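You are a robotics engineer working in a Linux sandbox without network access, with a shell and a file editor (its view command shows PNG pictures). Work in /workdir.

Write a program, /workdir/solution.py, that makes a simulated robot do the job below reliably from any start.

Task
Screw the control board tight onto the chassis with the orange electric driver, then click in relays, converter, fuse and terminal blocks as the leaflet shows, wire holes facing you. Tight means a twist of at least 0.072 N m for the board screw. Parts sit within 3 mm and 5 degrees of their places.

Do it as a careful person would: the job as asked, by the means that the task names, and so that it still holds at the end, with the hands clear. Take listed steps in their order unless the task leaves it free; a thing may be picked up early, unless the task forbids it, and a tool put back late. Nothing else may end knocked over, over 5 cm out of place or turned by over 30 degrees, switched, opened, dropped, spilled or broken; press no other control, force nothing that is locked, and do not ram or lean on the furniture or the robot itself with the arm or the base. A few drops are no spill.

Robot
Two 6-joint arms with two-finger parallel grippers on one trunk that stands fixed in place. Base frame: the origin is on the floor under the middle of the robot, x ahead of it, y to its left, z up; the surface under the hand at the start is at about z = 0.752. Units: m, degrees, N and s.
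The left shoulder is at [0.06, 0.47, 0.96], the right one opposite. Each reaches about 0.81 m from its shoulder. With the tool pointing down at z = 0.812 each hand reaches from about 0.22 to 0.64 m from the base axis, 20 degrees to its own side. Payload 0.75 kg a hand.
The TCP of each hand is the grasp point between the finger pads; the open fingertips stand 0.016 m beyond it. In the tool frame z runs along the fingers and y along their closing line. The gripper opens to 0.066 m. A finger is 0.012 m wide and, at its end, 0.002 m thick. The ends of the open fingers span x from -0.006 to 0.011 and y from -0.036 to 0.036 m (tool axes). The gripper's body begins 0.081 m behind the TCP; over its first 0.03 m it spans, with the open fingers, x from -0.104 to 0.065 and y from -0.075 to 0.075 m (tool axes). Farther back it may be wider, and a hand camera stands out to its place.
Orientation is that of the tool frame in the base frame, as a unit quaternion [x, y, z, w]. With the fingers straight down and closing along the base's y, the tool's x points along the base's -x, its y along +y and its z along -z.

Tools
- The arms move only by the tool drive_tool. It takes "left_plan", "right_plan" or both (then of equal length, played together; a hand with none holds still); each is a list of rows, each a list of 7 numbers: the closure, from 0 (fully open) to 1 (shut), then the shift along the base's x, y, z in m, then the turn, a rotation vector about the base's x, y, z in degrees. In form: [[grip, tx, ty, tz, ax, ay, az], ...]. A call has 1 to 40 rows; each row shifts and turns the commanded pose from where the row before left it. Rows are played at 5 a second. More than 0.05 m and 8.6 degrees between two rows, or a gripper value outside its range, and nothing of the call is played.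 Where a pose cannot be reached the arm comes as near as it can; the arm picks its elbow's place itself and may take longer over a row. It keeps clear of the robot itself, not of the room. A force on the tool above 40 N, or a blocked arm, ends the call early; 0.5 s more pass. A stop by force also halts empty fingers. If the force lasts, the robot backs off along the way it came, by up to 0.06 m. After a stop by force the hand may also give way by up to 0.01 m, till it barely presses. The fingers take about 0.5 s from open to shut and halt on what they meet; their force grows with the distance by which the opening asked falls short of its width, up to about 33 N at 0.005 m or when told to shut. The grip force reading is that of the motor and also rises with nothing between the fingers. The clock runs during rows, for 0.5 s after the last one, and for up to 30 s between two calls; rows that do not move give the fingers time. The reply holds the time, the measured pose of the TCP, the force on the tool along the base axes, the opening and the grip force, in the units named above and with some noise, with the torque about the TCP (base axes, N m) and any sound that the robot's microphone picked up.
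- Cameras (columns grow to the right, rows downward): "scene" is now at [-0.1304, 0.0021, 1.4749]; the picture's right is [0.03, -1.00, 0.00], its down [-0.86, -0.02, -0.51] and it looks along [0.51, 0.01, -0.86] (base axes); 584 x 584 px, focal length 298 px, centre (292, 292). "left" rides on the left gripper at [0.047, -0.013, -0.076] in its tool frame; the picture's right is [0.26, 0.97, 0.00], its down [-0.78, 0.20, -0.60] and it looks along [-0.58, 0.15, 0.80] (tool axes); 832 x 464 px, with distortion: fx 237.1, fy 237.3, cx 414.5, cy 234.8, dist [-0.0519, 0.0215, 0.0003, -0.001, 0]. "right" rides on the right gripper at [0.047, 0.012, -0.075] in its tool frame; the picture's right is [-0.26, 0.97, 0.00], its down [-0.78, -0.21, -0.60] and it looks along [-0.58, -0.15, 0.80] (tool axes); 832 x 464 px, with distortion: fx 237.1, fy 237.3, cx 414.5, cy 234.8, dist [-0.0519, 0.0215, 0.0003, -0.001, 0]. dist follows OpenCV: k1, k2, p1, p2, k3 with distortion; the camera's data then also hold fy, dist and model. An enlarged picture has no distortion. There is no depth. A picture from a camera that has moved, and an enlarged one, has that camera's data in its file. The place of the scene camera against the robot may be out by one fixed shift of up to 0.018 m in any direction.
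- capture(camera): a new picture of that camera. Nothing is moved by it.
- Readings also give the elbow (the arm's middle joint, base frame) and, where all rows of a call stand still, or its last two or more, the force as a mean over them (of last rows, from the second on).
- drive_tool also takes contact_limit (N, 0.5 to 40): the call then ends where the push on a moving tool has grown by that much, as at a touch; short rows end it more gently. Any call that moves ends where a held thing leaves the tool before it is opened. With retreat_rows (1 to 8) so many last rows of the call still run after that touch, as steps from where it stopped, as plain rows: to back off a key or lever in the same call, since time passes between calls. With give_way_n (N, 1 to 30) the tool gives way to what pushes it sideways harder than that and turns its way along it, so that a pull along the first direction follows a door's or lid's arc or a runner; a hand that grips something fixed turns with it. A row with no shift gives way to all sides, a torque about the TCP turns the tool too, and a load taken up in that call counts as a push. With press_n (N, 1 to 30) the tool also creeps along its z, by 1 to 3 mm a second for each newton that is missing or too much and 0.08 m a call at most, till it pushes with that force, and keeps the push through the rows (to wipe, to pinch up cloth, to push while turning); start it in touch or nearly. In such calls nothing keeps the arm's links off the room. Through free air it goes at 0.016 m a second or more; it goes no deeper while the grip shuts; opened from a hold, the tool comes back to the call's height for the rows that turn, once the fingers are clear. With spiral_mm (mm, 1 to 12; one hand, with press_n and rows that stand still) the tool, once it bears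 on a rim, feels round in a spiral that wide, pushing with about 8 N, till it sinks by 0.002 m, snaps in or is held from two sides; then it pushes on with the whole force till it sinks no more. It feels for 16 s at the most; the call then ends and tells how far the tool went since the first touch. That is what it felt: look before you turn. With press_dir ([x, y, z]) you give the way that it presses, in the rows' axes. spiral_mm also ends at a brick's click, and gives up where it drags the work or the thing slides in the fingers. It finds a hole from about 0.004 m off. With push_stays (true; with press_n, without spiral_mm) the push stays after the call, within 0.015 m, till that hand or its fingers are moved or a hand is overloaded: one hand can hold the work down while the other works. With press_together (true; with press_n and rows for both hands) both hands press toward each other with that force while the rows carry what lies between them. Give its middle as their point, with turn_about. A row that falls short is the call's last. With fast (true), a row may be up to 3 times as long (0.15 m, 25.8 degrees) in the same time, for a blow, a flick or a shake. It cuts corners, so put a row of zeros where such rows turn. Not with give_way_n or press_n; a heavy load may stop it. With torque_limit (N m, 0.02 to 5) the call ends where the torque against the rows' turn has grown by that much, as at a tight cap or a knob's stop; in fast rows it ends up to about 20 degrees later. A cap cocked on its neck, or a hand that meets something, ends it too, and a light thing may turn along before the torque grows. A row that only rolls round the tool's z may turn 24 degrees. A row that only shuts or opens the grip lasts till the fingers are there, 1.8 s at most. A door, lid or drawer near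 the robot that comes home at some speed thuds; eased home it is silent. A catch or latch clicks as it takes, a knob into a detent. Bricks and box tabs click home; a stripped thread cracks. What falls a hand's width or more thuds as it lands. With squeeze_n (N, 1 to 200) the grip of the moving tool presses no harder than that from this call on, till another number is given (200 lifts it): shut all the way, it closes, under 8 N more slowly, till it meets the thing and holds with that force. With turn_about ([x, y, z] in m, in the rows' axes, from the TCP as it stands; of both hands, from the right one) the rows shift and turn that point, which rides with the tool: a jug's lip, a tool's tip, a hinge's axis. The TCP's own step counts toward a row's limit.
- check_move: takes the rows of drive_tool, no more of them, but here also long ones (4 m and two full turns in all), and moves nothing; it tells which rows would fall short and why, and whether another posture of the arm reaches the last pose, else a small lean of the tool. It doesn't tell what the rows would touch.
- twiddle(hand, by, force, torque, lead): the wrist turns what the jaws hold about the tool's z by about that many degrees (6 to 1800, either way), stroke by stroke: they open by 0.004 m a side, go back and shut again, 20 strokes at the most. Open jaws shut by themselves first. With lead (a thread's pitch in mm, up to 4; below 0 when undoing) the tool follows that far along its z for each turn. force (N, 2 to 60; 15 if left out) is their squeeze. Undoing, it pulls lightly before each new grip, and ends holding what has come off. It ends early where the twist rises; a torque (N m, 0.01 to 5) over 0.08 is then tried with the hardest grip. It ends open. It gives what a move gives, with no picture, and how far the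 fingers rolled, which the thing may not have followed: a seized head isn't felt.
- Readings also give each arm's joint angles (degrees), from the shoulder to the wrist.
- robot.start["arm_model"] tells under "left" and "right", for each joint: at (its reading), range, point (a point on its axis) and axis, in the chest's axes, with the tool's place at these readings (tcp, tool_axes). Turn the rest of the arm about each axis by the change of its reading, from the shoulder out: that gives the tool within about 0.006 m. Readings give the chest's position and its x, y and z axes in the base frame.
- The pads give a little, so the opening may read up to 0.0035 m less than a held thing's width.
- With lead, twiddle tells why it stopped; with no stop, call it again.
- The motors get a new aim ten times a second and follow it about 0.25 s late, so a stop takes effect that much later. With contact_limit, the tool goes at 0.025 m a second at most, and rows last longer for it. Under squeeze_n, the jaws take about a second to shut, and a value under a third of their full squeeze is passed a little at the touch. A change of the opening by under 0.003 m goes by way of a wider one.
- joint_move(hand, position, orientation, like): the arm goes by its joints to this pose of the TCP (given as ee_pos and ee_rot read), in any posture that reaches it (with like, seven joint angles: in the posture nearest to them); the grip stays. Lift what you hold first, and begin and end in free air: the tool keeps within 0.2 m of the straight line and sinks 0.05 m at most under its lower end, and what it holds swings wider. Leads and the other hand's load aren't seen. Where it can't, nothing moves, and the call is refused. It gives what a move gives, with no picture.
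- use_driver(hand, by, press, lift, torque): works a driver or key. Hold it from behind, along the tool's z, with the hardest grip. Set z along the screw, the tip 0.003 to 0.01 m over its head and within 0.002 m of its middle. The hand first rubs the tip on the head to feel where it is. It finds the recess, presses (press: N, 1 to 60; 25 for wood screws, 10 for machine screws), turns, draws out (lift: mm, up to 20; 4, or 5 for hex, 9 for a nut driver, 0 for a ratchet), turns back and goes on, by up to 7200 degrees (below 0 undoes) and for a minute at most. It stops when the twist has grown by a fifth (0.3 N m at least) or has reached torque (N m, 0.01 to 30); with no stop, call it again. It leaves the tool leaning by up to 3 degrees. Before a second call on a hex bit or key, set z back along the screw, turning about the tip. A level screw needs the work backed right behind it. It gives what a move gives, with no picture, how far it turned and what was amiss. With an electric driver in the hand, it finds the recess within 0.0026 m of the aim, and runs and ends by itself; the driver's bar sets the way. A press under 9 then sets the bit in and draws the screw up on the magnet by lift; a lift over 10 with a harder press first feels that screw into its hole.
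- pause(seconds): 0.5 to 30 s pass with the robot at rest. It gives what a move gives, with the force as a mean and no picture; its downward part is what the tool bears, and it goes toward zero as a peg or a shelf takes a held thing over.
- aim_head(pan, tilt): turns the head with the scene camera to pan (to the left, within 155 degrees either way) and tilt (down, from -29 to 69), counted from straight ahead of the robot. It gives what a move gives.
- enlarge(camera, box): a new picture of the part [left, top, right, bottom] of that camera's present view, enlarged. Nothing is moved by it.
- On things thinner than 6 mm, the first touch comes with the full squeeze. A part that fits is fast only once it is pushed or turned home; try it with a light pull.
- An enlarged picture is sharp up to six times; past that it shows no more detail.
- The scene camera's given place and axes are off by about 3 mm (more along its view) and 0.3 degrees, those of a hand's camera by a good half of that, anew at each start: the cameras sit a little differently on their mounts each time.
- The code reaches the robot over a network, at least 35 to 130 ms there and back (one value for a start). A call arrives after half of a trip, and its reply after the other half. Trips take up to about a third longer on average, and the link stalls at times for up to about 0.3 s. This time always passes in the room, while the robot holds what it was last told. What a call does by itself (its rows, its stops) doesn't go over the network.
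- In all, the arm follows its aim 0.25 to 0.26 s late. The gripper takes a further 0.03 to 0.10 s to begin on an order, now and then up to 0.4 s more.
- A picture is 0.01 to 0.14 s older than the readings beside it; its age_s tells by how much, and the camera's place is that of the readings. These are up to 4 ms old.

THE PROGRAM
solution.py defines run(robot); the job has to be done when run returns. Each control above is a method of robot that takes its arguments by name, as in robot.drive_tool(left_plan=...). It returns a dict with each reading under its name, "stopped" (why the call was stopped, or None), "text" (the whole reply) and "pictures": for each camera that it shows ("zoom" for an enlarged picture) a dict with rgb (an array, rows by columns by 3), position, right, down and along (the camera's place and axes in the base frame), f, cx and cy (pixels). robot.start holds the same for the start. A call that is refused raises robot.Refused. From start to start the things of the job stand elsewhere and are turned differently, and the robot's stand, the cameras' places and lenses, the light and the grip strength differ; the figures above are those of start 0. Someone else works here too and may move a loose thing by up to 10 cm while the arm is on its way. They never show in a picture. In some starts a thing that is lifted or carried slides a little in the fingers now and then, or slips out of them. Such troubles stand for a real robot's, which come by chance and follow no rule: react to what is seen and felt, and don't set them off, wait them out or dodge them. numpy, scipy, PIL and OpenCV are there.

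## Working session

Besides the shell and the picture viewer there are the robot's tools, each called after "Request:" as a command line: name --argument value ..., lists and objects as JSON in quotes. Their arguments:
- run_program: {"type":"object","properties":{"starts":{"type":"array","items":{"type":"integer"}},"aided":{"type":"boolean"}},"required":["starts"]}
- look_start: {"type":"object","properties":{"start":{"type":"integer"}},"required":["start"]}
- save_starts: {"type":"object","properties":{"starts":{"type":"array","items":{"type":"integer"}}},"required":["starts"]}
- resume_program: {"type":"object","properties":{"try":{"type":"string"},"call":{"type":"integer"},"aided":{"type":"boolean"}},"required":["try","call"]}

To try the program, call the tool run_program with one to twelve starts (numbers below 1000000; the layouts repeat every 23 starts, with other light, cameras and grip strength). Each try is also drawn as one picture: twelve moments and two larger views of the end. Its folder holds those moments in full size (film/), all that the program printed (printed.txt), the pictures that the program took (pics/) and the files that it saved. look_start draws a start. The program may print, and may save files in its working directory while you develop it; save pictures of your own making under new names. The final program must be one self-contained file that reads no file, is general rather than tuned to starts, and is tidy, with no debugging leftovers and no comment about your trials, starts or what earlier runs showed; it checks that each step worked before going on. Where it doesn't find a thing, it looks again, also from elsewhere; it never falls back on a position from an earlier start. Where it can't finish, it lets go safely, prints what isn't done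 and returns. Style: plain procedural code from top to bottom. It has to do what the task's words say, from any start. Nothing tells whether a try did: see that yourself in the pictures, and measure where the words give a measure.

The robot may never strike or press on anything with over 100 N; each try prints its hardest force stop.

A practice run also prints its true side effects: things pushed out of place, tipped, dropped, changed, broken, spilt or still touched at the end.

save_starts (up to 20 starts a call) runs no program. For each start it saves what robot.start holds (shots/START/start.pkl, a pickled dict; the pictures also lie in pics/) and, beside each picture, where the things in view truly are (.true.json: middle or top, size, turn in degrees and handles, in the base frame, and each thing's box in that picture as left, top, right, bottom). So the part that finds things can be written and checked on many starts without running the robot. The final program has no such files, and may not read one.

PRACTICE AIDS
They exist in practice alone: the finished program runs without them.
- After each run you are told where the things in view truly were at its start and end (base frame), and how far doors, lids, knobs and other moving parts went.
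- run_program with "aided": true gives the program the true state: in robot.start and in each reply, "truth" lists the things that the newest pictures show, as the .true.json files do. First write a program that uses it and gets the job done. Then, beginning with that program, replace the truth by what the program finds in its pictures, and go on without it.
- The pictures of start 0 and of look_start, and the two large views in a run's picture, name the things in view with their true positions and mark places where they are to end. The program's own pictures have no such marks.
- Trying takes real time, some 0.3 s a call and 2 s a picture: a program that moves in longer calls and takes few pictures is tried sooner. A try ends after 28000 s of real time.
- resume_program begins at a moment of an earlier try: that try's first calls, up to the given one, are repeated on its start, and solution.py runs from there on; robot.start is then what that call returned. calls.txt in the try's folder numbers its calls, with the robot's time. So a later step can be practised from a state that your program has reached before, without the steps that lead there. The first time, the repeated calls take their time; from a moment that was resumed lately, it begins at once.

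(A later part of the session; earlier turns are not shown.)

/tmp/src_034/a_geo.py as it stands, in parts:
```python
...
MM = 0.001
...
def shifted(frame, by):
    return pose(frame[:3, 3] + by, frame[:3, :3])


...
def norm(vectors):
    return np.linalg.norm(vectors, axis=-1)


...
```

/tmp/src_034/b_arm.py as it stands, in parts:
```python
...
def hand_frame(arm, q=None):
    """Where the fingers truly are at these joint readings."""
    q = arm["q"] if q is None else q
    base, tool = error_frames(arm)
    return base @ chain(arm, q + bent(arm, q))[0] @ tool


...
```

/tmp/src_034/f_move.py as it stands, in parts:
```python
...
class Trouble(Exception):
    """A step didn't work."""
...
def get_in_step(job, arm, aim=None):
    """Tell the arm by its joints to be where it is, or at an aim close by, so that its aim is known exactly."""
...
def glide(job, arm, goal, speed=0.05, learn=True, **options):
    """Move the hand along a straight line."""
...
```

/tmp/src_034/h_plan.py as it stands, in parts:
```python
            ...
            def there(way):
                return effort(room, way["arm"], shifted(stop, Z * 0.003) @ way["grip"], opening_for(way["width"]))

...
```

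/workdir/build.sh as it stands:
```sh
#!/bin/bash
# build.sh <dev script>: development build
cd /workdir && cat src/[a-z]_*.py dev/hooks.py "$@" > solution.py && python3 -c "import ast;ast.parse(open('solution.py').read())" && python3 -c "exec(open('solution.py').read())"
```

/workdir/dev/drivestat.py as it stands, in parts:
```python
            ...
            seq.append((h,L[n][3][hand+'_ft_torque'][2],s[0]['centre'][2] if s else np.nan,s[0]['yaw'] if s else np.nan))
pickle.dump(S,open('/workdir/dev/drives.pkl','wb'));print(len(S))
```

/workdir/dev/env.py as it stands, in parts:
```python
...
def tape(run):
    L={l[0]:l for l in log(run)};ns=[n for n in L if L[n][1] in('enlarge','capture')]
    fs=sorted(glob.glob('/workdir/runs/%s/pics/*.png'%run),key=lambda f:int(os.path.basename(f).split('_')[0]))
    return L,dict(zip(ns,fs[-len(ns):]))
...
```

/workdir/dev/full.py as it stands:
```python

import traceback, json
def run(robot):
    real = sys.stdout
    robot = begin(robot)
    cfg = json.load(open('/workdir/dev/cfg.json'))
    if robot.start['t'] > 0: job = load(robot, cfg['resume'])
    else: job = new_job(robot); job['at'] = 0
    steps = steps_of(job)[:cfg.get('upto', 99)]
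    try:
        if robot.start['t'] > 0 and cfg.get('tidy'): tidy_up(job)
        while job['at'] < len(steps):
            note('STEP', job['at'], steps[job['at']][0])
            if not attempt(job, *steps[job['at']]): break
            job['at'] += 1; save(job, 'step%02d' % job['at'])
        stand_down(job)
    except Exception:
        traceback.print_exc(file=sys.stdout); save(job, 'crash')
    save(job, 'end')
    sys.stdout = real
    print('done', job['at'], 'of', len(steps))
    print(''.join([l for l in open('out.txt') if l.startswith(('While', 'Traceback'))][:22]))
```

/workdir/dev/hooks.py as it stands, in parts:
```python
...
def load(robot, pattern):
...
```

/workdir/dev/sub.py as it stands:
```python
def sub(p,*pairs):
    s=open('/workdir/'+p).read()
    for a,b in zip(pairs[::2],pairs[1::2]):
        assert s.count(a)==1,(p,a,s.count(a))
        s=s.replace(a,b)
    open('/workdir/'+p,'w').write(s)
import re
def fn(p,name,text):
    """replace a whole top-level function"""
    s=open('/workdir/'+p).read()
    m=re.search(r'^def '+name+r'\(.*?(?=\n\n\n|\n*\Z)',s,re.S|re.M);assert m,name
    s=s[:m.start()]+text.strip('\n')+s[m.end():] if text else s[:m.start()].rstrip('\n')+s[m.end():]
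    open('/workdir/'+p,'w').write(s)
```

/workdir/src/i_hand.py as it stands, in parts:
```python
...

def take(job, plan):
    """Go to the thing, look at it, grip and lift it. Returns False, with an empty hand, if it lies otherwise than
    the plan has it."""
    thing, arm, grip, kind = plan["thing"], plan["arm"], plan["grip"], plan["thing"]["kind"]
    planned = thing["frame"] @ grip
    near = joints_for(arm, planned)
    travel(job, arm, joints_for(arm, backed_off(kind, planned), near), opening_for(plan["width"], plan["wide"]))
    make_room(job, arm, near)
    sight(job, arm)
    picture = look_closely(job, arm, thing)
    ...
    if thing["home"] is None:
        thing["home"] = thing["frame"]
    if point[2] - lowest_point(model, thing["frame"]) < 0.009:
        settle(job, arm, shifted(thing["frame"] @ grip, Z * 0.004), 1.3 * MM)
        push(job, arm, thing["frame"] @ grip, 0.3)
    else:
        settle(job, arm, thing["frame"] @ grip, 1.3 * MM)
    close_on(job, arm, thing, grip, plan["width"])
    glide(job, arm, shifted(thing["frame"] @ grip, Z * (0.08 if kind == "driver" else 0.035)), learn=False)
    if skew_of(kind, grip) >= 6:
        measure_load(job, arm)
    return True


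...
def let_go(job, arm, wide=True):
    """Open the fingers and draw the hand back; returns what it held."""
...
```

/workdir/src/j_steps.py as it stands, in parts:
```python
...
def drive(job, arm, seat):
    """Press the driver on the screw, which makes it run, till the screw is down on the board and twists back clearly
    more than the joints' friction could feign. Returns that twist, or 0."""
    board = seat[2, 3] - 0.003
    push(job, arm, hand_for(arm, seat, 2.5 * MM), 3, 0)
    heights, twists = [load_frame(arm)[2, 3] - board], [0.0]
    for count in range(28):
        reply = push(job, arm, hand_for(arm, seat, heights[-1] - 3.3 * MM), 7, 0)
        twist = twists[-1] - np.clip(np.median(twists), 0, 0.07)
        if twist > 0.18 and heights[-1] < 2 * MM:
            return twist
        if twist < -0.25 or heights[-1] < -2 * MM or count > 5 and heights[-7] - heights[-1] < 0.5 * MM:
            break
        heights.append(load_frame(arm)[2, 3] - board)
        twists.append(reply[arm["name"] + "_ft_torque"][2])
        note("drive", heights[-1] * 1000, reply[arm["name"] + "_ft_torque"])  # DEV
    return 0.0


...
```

```bash
cd /workdir && grep -o -H "'stopped': 'stopped[^;]*;" runs/0[2-4]*_start*/out.txt | grep -v "left the tool" | sed -E "s/runs\///; s/\/out.txt:'stopped': 'stopped in//" | cut -c1-120 | tail -20; python3 - <<'E'
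exec(open('/workdir/dev/env.py').read())
L=tape('041_start183')[0]
print(np.round(np.array(L[699][2]['right_plan'])[:,1:]*[1000,1000,1000,1,1,1],2))
for n in (698,699,700,701):
    r=L[n][3];print(n,r['right_ee_pos'],r['right_contact_force'],r['right_opening'],[(t['name'][:10],t['centre'],t.get('yaw'),t.get('tilt')) for t in r.get('truth') or [] if 'relay' in t['name'] and norm(np.array(t['centre'])-r['right_ee_pos'])<0.03])
E
cat src/b_arm.py | sed -n 1,30p
```

```text
025_start52 row 5 (right hand): the arm was blocked;
025_start52 row 6 (right hand): the arm was blocked;
025_start52 row 6 (right hand): the arm was blocked;
025_start52 row 7 (right hand): the arm was blocked;
025_start52 row 6 (right hand): the arm was blocked;
027_start25 row 4 (right hand): the arm was blocked;
027_start25 row 20 (right hand): the arm was blocked;
027_start25 row 21 (right hand): the arm was blocked;
027_start25 row 21 (right hand): the arm was blocked;
027_start25 row 22 (right hand): the arm was blocked;
027_start25 row 39 (right hand): the arm was blocked;
027_start32 row 26 (right hand): the arm was blocked;
027_start34 row 26 (right hand): the arm was blocked;
028_start63 row 4 (right hand): the force on the tool passed its limit at 40 N (the readings are from after the stop);
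028_start63 row 1 (right hand): the force on the tool passed its limit at 50 N (the readings are from after the stop);
028_start63 row 1 (right hand): the force on the tool passed its limit at 52 N (the readings are from after the stop);
028_start63 row 6 (right hand): the force on the tool passed its limit at 52 N (the readings are from after the stop);
032_start117 row 1 (right hand): the force on the tool passed its limit at 42 N (the readings are from after the stop);
041_start183 row 11 (right hand): the arm was blocked;
041_start183 row 11 (right hand): the force on the tool passed its limit at 40 N (the readings are from after the stop);
[[  0.72  -1.91 -16.91  -0.64   0.86  -0.34]
 [  0.17   0.08  -2.8   -0.07   0.03  -0.01]
 [  0.16   0.07  -2.8   -0.07   0.03  -0.01]
 [ -1.71  -1.69  -6.15  -0.54   0.45   0.09]
 [ -1.76  -1.73  -6.11  -0.54   0.45   0.09]
 [  3.44  -0.06  -0.01  -0.    -0.     0.  ]
 [ -1.78   3.05   0.     0.     0.    -0.  ]
 [ -3.43   0.05   0.01   0.     0.     0.  ]
 [ -1.73  -3.08  -0.02  -0.01  -0.    -0.01]
 [  1.75  -3.03  -0.    -0.    -0.    -0.  ]
 [  3.52   0.04   0.01   0.01   0.     0.01]
 [  1.69   2.98  -0.    -0.     0.     0.  ]
 [ -1.78   3.05   0.     0.     0.    -0.  ]
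 [ -3.43   0.05   0.01   0.     0.     0.  ]
 [ -1.73  -3.08  -0.02  -0.01  -0.    -0.01]
 [  1.75  -3.03  -0.    -0.    -0.    -0.  ]
 [  3.52   0.04   0.01   0.01   0.     0.01]
 [ -1.75   3.04   0.     0.     0.     0.  ]
 [ -0.     0.     0.     0.     0.     0.  ]]
698 [0.5237, -0.0205, 0.8109] [0.7, 1.3, -2.1] 0.0267 [('yellow rel', [0.528, -0.018, 0.802], -90.0, 1)]
699 [0.5241, -0.0203, 0.805] [-1.2, -0.2, -0.9] 0.027 [('yellow rel', [0.529, -0.018, 0.796], -90.0, 1)]
700 [0.5241, -0.0204, 0.805] [-1.0, -0.4, -0.7] 0.027 [('yellow rel', [0.529, -0.018, 0.796], -90.0, 1)]
701 [0.5247, -0.0201, 0.8007] [-5.2, -5.5, 18.0] 0.027 [('yellow rel', [0.529, -0.018, 0.792], -90.0, 2)]

# ------------------------------------------------------------------ the arms
# Joint vectors are in degrees: heading, shoulder, elbow, forearm roll, wrist pitch, wrist roll.

UPPER_ARM, FOREARM, HAND = np.array([0.06, 0, 0.3]), 0.3, 0.19975
JOINT_LOW = np.array([-170, -60, 17, -170, -100, -172])
JOINT_HIGH = np.array([170, 69.7, 165, 170, 123, 172])
JOINT_SPARE = np.array([3, 1, 6, 5, 4, 5])          # what plans keep in hand
JOINT_RESERVE = np.array([4, 0.2, 4, 4, 2.5, 2.5])  # what is left beyond the limits above
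JOINT_STIFFNESS = np.radians([60, 300, 230, 80, 120, 20])       # N m for each degree
# How a hand truly lies against its readings: base twist, joint offsets, sag under gravity, tool twist.
ERROR_SIGMA = np.r_[spread(9, 0.4), np.radians([0.6, 1, 1, 2, 2, 3]), np.radians([1, 1.5, 0.6, 0.6]), spread(3, 0.7)]


def new_arm(name, side, start):
    return {"name": name, "side": side, "signs": np.array([-side, 1, 1, -side, 1, -side]),
            "shoulder": np.round(np.add(start["chest position"], start["arm_model"][name]["point"][1]), 3),
            "error": np.zeros(len(ERROR_SIGMA)), "doubt": np.diag(ERROR_SIGMA ** 2), "rest": np.eye(4),
            "bias": np.zeros((2, 6)), "aim": None, "in step": False, "grip": 0.0, "gains": None,
            "load": None, "hold": np.eye(4), "width": 0.0}


def chain(arm, q):
    """The tool frame, the six joint axes and a point on each of them."""
    waist = turn(Z, q[0])
    fore = waist @ turn(Y, q[1] + q[2])
    rolled = fore @ turn(Z, q[3])
    tool = rolled @ turn(Y, q[4]) @ turn(Z, q[5])
    elbow = arm["shoulder"] + waist @ turn(Y, q[1]) @ UPPER_ARM
    wrist = elbow + fore[:, 2] * FOREARM
```

```bash
cd /workdir && python3 - <<'E'
import sys
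sys.path.insert(0,'dev')
from sub import *
sub('src/j_steps.py','if twist > 0.18 and heights[-1] < 2 * MM:','if twist > 0.18 and heights[-1] < 3.5 * MM:')
sub('src/i_hand.py','''    glide(job, arm, shifted(thing["frame"] @ grip, Z * (0.08 if kind == "driver" else 0.035)), learn=False)
''','''    lift(job, arm, shifted(thing["frame"] @ grip, Z * (0.08 if kind == "driver" else 0.035)))
''')
sub('src/i_hand.py','''def take(job, plan):
''','''def lift(job, arm, goal):
    """Raise the hand with what it has just gripped; if that jams, ease off and go on straight up from there."""
    for _ in range(3):
        glide(job, arm, goal, learn=False)
        if arm["in step"]:
            return
        get_in_step(job, arm)
        goal = shifted(hand_frame(arm), Z * (goal - hand_frame(arm))[2, 3])
    if (goal - hand_frame(arm))[2, 3] > 0.025:
        raise Trouble("the " + let_go(job, arm)["kind"] + " doesn't come free")


def take(job, plan):
''')
import pickle,numpy as np
S=pickle.load(open('/workdir/dev/drives.pkl','rb'))
from collections import Counter
c=Counter((r,h) for r,h,n,s in S)
print(Counter(c.values()))
for r,h,n,s in S:
    a=np.array(s)
    if c[(r,h)]>1: print(r,h,n,len(a),'h %.1f..%.1f'%(a[0,0],a[-1,0]),'z %.3f..%.3f'%(a[0,2],a[-1,2]),'maxtq %.2f'%a[:,1].max())
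E
```

```text
Counter({1: 222, 2: 48, 3: 7, 4: 2, 5: 1})
030_start73 (-63, -100) 240 2 h -1.6..-8.8 z 0.770..0.770 maxtq -0.06
030_start73 (-63, -100) 255 11 h 5.2..0.3 z 0.770..0.766 maxtq 0.24
030_start73 (63, -100) 284 17 h 5.0..0.0 z 0.770..0.766 maxtq 0.16
030_start73 (63, -100) 314 7 h 0.5..0.8 z 0.766..0.766 maxtq 0.09
030_start73 (63, -100) 334 6 h 0.7..-0.3 z 0.766..0.765 maxtq 0.24
030_start73 (63, 100) 395 15 h 4.3..-0.1 z 0.770..0.765 maxtq 0.15
030_start73 (63, 100) 423 11 h 0.7..-1.1 z 0.766..0.765 maxtq 0.08
030_start73 (63, 100) 447 11 h 0.5..-2.7 z 0.765..0.766 maxtq 0.27
030_start75 (-63, -100) 259 20 h 4.0..-0.7 z 0.770..0.766 maxtq 0.08
030_start75 (-63, -100) 293 5 h 0.8..-0.4 z 0.766..0.766 maxtq 0.34
030_start75 (63, -100) 316 18 h 5.2..-0.3 z 0.770..0.766 maxtq 0.17
030_start75 (63, -100) 349 7 h -0.2..-1.2 z 0.766..0.766 maxtq 0.39
030_start77 (-63, -100) 226 16 h 5.3..1.1 z 0.770..0.766 maxtq 0.15
030_start77 (-63, -100) 255 2 h 1.1..1.3 z 0.766..0.765 maxtq 1.25
030_start80 (63, 100) 411 17 h 6.3..0.7 z 0.770..0.765 maxtq 0.08
030_start80 (63, 100) 444 5 h 4.7..1.3 z 0.766..0.765 maxtq 0.47
030_start85 (63, -100) 301 20 h 6.2..1.6 z 0.770..0.766 maxtq 0.06
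030_start85 (63, -100) 334 3 h 0.7..0.8 z 0.766..0.766 maxtq 0.31
030_start85 (-63, 100) 359 21 h 6.4..1.1 z 0.770..0.766 maxtq 0.15
030_start85 (-63, 100) 393 8 h 1.2..-0.4 z 0.766..0.766 maxtq 0.23
030_start87 (-63, -100) 230 21 h 5.3..0.1 z 0.770..0.766 maxtq 0.09
030_start87 (-63, -100) 267 5 h 1.1..-0.3 z 0.766..0.766 maxtq 0.26
030_start87 (-63, 100) 331 17 h 5.9..0.3 z 0.770..0.765 maxtq 0.11
030_start87 (-63, 100) 361 10 h 1.3..-0.2 z 0.766..0.765 maxtq 0.23
031_start105 (-63, -100) 231 17 h 5.1..1.3 z 0.770..0.766 maxtq 0.11
031_start105 (-63, -100) 262 2 h 1.0..0.7 z 0.766..0.766 maxtq 0.30
031_start105 (63, -100) 283 26 h 6.4..0.2 z 0.770..0.766 maxtq 0.08
031_start105 (63, -100) 325 4 h 0.7..-0.1 z 0.766..0.766 maxtq 0.26
031_start106 (63, 100) 348 17 h 6.9..0.7 z 0.770..0.766 maxtq 0.16
031_start106 (63, 100) 379 2 h 1.2..0.0 z 0.766..0.765 maxtq 0.42
031_start115 (63, 100) 315 15 h 5.9..0.5 z 0.770..0.766 maxtq 0.08
031_start115 (63, 100) 344 2 h 1.6..0.4 z 0.766..0.766 maxtq 0.36
031_start117 (-63, -100) 285 2 h 0.0..-11.0 z 0.770..0.770 maxtq 0.07
031_start117 (-63, -100) 301 18 h 8.5..3.7 z 0.770..0.766 maxtq 0.42
031_start117 (-63, -100) 332 6 h 2.7..3.1 z 0.766..0.766 maxtq 0.10
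031_start117 (-63, -100) 354 6 h 2.4..2.0 z 0.766..0.765 maxtq 0.53
031_start90 (63, 100) 323 17 h 6.7..-0.5 z 0.770..0.766 maxtq 0.11
031_start90 (63, 100) 355 2 h 0.8..-0.0 z 0.766..0.766 maxtq 0.35
032_start118 (-63, -100) 238 18 h 5.3..0.1 z 0.770..0.766 maxtq 0.18
032_start118 (-63, -100) 269 4 h 0.2..-0.8 z 0.766..0.766 maxtq 0.29
032_start118 (-63, 100) 328 21 h 6.0..-2.2 z 0.770..0.765 maxtq 0.18
032_start118 (-63, 100) 365 5 h 0.6..-1.0 z 0.766..0.766 maxtq 0.32
032_start119 (-63, 100) 316 20 h 5.2..-2.0 z 0.770..0.766 maxtq 0.08
032_start119 (-63, 100) 349 2 h 1.0..0.0 z 0.766..0.765 maxtq 0.22
032_start126 (-63, -100) 294 17 h 6.2..2.0 z 0.770..0.766 maxtq 0.17
032_start126 (-63, -100) 327 5 h 2.6..1.1 z 0.766..0.765 maxtq 0.40
032_start126 (63, 100) 431 19 h 5.6..1.4 z 0.770..0.766 maxtq 0.09
032_start126 (63, 100) 463 4 h 1.7..0.6 z 0.766..0.766 maxtq 0.43
032_start127 (-63, -100) 238 8 h 2.5..0.1 z 0.770..0.770 maxtq 0.03
032_start127 (-63, -100) 259 12 h 5.6..-0.2 z 0.770..0.766 maxtq 0.26
032_start127 (-63, 100) 321 16 h 6.0..0.3 z 0.770..0.766 maxtq 0.09
032_start127 (-63, 100) 350 2 h 0.7..0.5 z 0.766..0.766 maxtq 0.24
036_start140 (-63, -100) 225 21 h 6.7..-0.2 z 0.770..0.765 maxtq 0.11
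036_start140 (-63, -100) 259 1 h 1.9..1.9 z 0.766..0.766 maxtq 0.37
036_start141 (-63, -100) 222 17 h 5.3..0.2 z 0.770..0.766 maxtq 0.20
036_start141 (-63, -100) 252 7 h -0.0..0.0 z 0.766..0.766 maxtq 0.21
036_start141 (-63, -100) 273 4 h -0.0..-0.8 z 0.766..0.766 maxtq 0.44
036_start141 (63, 100) 367 18 h 5.2..-2.1 z 0.770..0.765 maxtq 0.19
036_start141 (63, 100) 399 4 h 0.4..-0.7 z 0.766..0.765 maxtq 0.32
036_start142 (63, 100) 467 15 h 4.7..-2.0 z 0.770..0.765 maxtq 0.10
036_start142 (63, 100) 498 6 h 1.6..-0.4 z 0.766..0.766 maxtq 0.31
036_start143 (63, -100) 306 17 h 5.1..0.5 z 0.770..0.766 maxtq 0.08
036_start143 (63, -100) 337 7 h 2.4..-1.1 z 0.766..0.766 maxtq 0.45
036_start143 (63, 100) 398 15 h 6.8..-2.0 z 0.770..0.766 maxtq 0.15
036_start143 (63, 100) 431 10 h 0.6..-1.7 z 0.766..0.765 maxtq 0.20
036_start143 (63, 100) 462 1 h 0.2..0.2 z 0.765..0.765 maxtq 0.34
036_start144 (63, -100) 291 22 h 6.7..-0.2 z 0.770..0.766 maxtq 0.11
036_start144 (63, -100) 329 7 h 0.7..0.4 z 0.766..0.766 maxtq 0.08
036_start144 (63, -100) 351 10 h 1.4..0.4 z 0.766..0.765 maxtq 0.15
036_start144 (63, -100) 374 3 h 1.4..0.3 z 0.766..0.765 maxtq 0.41
036_start145 (-63, 100) 297 7 h -0.5..-0.3 z 0.770..0.770 maxtq 0.04
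036_start145 (-63, 100) 318 9 h 4.5..0.4 z 0.770..0.766 maxtq 0.27
036_start145 (63, 100) 361 17 h 7.0..1.5 z 0.770..0.766 maxtq 0.18
036_start145 (63, 100) 391 7 h 1.7..1.8 z 0.766..0.766 maxtq 0.15
036_start145 (63, 100) 411 2 h 1.6..1.4 z 0.766..0.765 maxtq 0.44
036_start147 (-63, 100) 316 20 h 6.5..1.1 z 0.770..0.766 maxtq 0.12
036_start147 (-63, 100) 352 6 h 1.9..1.4 z 0.766..0.766 maxtq 0.31
036_start148 (-63, -100) 286 22 h 5.4..0.5 z 0.770..0.766 maxtq 0.10
036_start148 (-63, -100) 324 7 h 0.8..0.7 z 0.766..0.766 maxtq 0.08
036_start148 (-63, -100) 344 4 h 0.8..-0.4 z 0.766..0.766 maxtq 0.42
036_start150 (-63, -100) 261 7 h 1.0..0.6 z 0.770..0.770 maxtq 0.06
036_start150 (-63, -100) 283 10 h 7.1..1.9 z 0.770..0.766 maxtq 0.21
036_start162 (-63, -100) 223 8 h 2.5..-0.9 z 0.770..0.770 maxtq 0.08
036_start162 (-63, -100) 244 18 h 5.4..-1.0 z 0.769..0.766 maxtq 0.20
037_start153 (63, -100) 330 8 h 8.1..-0.2 z 0.770..0.770 maxtq 0.03
037_start153 (63, -100) 351 9 h 4.8..0.8 z 0.769..0.766 maxtq 0.23
037_start155 (63, 100) 426 15 h 4.8..-1.6 z 0.770..0.766 maxtq 0.11
037_start155 (63, 100) 454 1 h 0.4..0.4 z 0.766..0.766 maxtq 0.28
037_start157 (63, -100) 293 9 h 7.5..-0.9 z 0.770..0.769 maxtq 0.05
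037_start157 (63, -100) 316 10 h 5.1..0.8 z 0.769..0.766 maxtq 0.25
040_start163 (-63, -100) 227 21 h 7.7..1.0 z 0.770..0.766 maxtq 0.08
040_start163 (-63, -100) 264 2 h 2.0..1.9 z 0.766..0.766 maxtq 0.34
040_start164 (63, 100) 328 14 h 4.2..-2.2 z 0.770..0.766 maxtq 0.16
040_start164 (63, 100) 355 3 h 0.8..-0.6 z 0.766..0.765 maxtq 0.31
040_start165 (63, -100) 267 14 h 7.5..0.6 z 0.770..0.766 maxtq 0.08
040_start165 (63, -100) 295 3 h 1.8..0.4 z 0.766..0.765 maxtq 0.42
040_start167 (-63, 100) 304 18 h 5.3..1.2 z 0.770..0.766 maxtq 0.10
040_start167 (-63, 100) 336 3 h 1.4..0.5 z 0.766..0.766 maxtq 0.35
040_start168 (63, 100) 396 17 h 6.5..2.4 z 0.770..0.765 maxtq 0.09
040_start168 (63, 100) 426 3 h 1.4..0.7 z 0.766..0.765 maxtq 0.44
040_start169 (63, 100) 359 8 h 1.1..-0.7 z 0.770..0.770 maxtq 0.04
040_start169 (63, 100) 383 7 h 1.2..1.2 z 0.770..0.770 maxtq 0.07
040_start169 (63, 100) 404 22 h 6.1..-0.3 z 0.769..0.766 maxtq 0.46
040_start170 (-63, -100) 231 8 h 3.7..0.9 z 0.770..0.770 maxtq 0.04
040_start170 (-63, -100) 254 13 h 9.5..1.7 z 0.769..0.766 maxtq 0.29
040_start170 (63, -100) 287 7 h 0.3..0.2 z 0.770..0.770 maxtq 0.06
040_start170 (63, -100) 310 10 h 5.9..1.7 z 0.770..0.766 maxtq 0.48
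040_start173 (-63, 100) 296 21 h 5.8..0.9 z 0.770..0.766 maxtq 0.19
040_start173 (-63, 100) 332 4 h 1.2..0.4 z 0.766..0.766 maxtq 0.38
040_start174 (-63, 100) 306 16 h 5.1..0.1 z 0.770..0.766 maxtq 0.14
040_start174 (-63, 100) 338 2 h 2.6..1.3 z 0.766..0.766 maxtq 0.33
040_start174 (63, 100) 382 15 h 4.5..0.8 z 0.770..0.765 maxtq 0.09
040_start174 (63, 100) 410 3 h 2.0..0.7 z 0.766..0.766 maxtq 0.47
041_start175 (-63, 100) 291 17 h 8.2..1.2 z 0.770..0.766 maxtq 0.07
041_start175 (-63, 100) 324 1 h 0.5..0.5 z 0.766..0.766 maxtq 0.26
041_start176 (63, -100) 312 21 h 6.2..-2.6 z 0.770..0.766 maxtq 0.10
041_start176 (63, -100) 346 3 h 0.5..-0.4 z 0.766..0.766 maxtq 0.44
041_start176 (63, 100) 425 17 h 8.4..2.7 z 0.770..0.766 maxtq 0.20
041_start176 (63, 100) 458 1 h 1.6..1.6 z 0.766..0.766 maxtq 0.58
041_start180 (-63, -100) 242 17 h 6.0..0.6 z 0.770..0.766 maxtq 0.08
041_start180 (-63, -100) 275 2 h 1.1..0.9 z 0.766..0.766 maxtq 0.35
041_start180 (63, -100) 295 7 h -0.3..-0.3 z 0.770..0.770 maxtq 0.06
041_start180 (63, -100) 316 10 h 5.6..0.5 z 0.769..0.766 maxtq 0.25
041_start183 (-63, -100) 271 8 h 5.0..-0.7 z 0.770..0.770 maxtq 0.13
041_start183 (-63, -100) 293 14 h 5.7..0.2 z 0.769..0.766 maxtq 0.22
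041_start183 (63, 100) 403 18 h 7.5..2.4 z 0.770..0.765 maxtq 0.42
041_start183 (63, 100) 434 12 h 3.8..2.2 z 0.766..0.766 maxtq 0.38
041_start183 (63, 100) 462 7 h 2.4..2.0 z 0.765..0.765 maxtq 0.52
041_start183 (63, 100) 482 10 h 2.0..1.3 z 0.765..0.765 maxtq 0.21
041_start183 (63, 100) 581 3 h 1.3..0.3 z 0.765..0.765 maxtq 0.41
```

```bash
cd /workdir && ./build.sh dev/full.py && rm -rf runs/02[0-9]_* runs/01[0-9]_* runs/00[0-9]_* 2>/dev/null; df -h . | tail -1
```

```text
/dev/vda        252G   22G   60G  27% /
```

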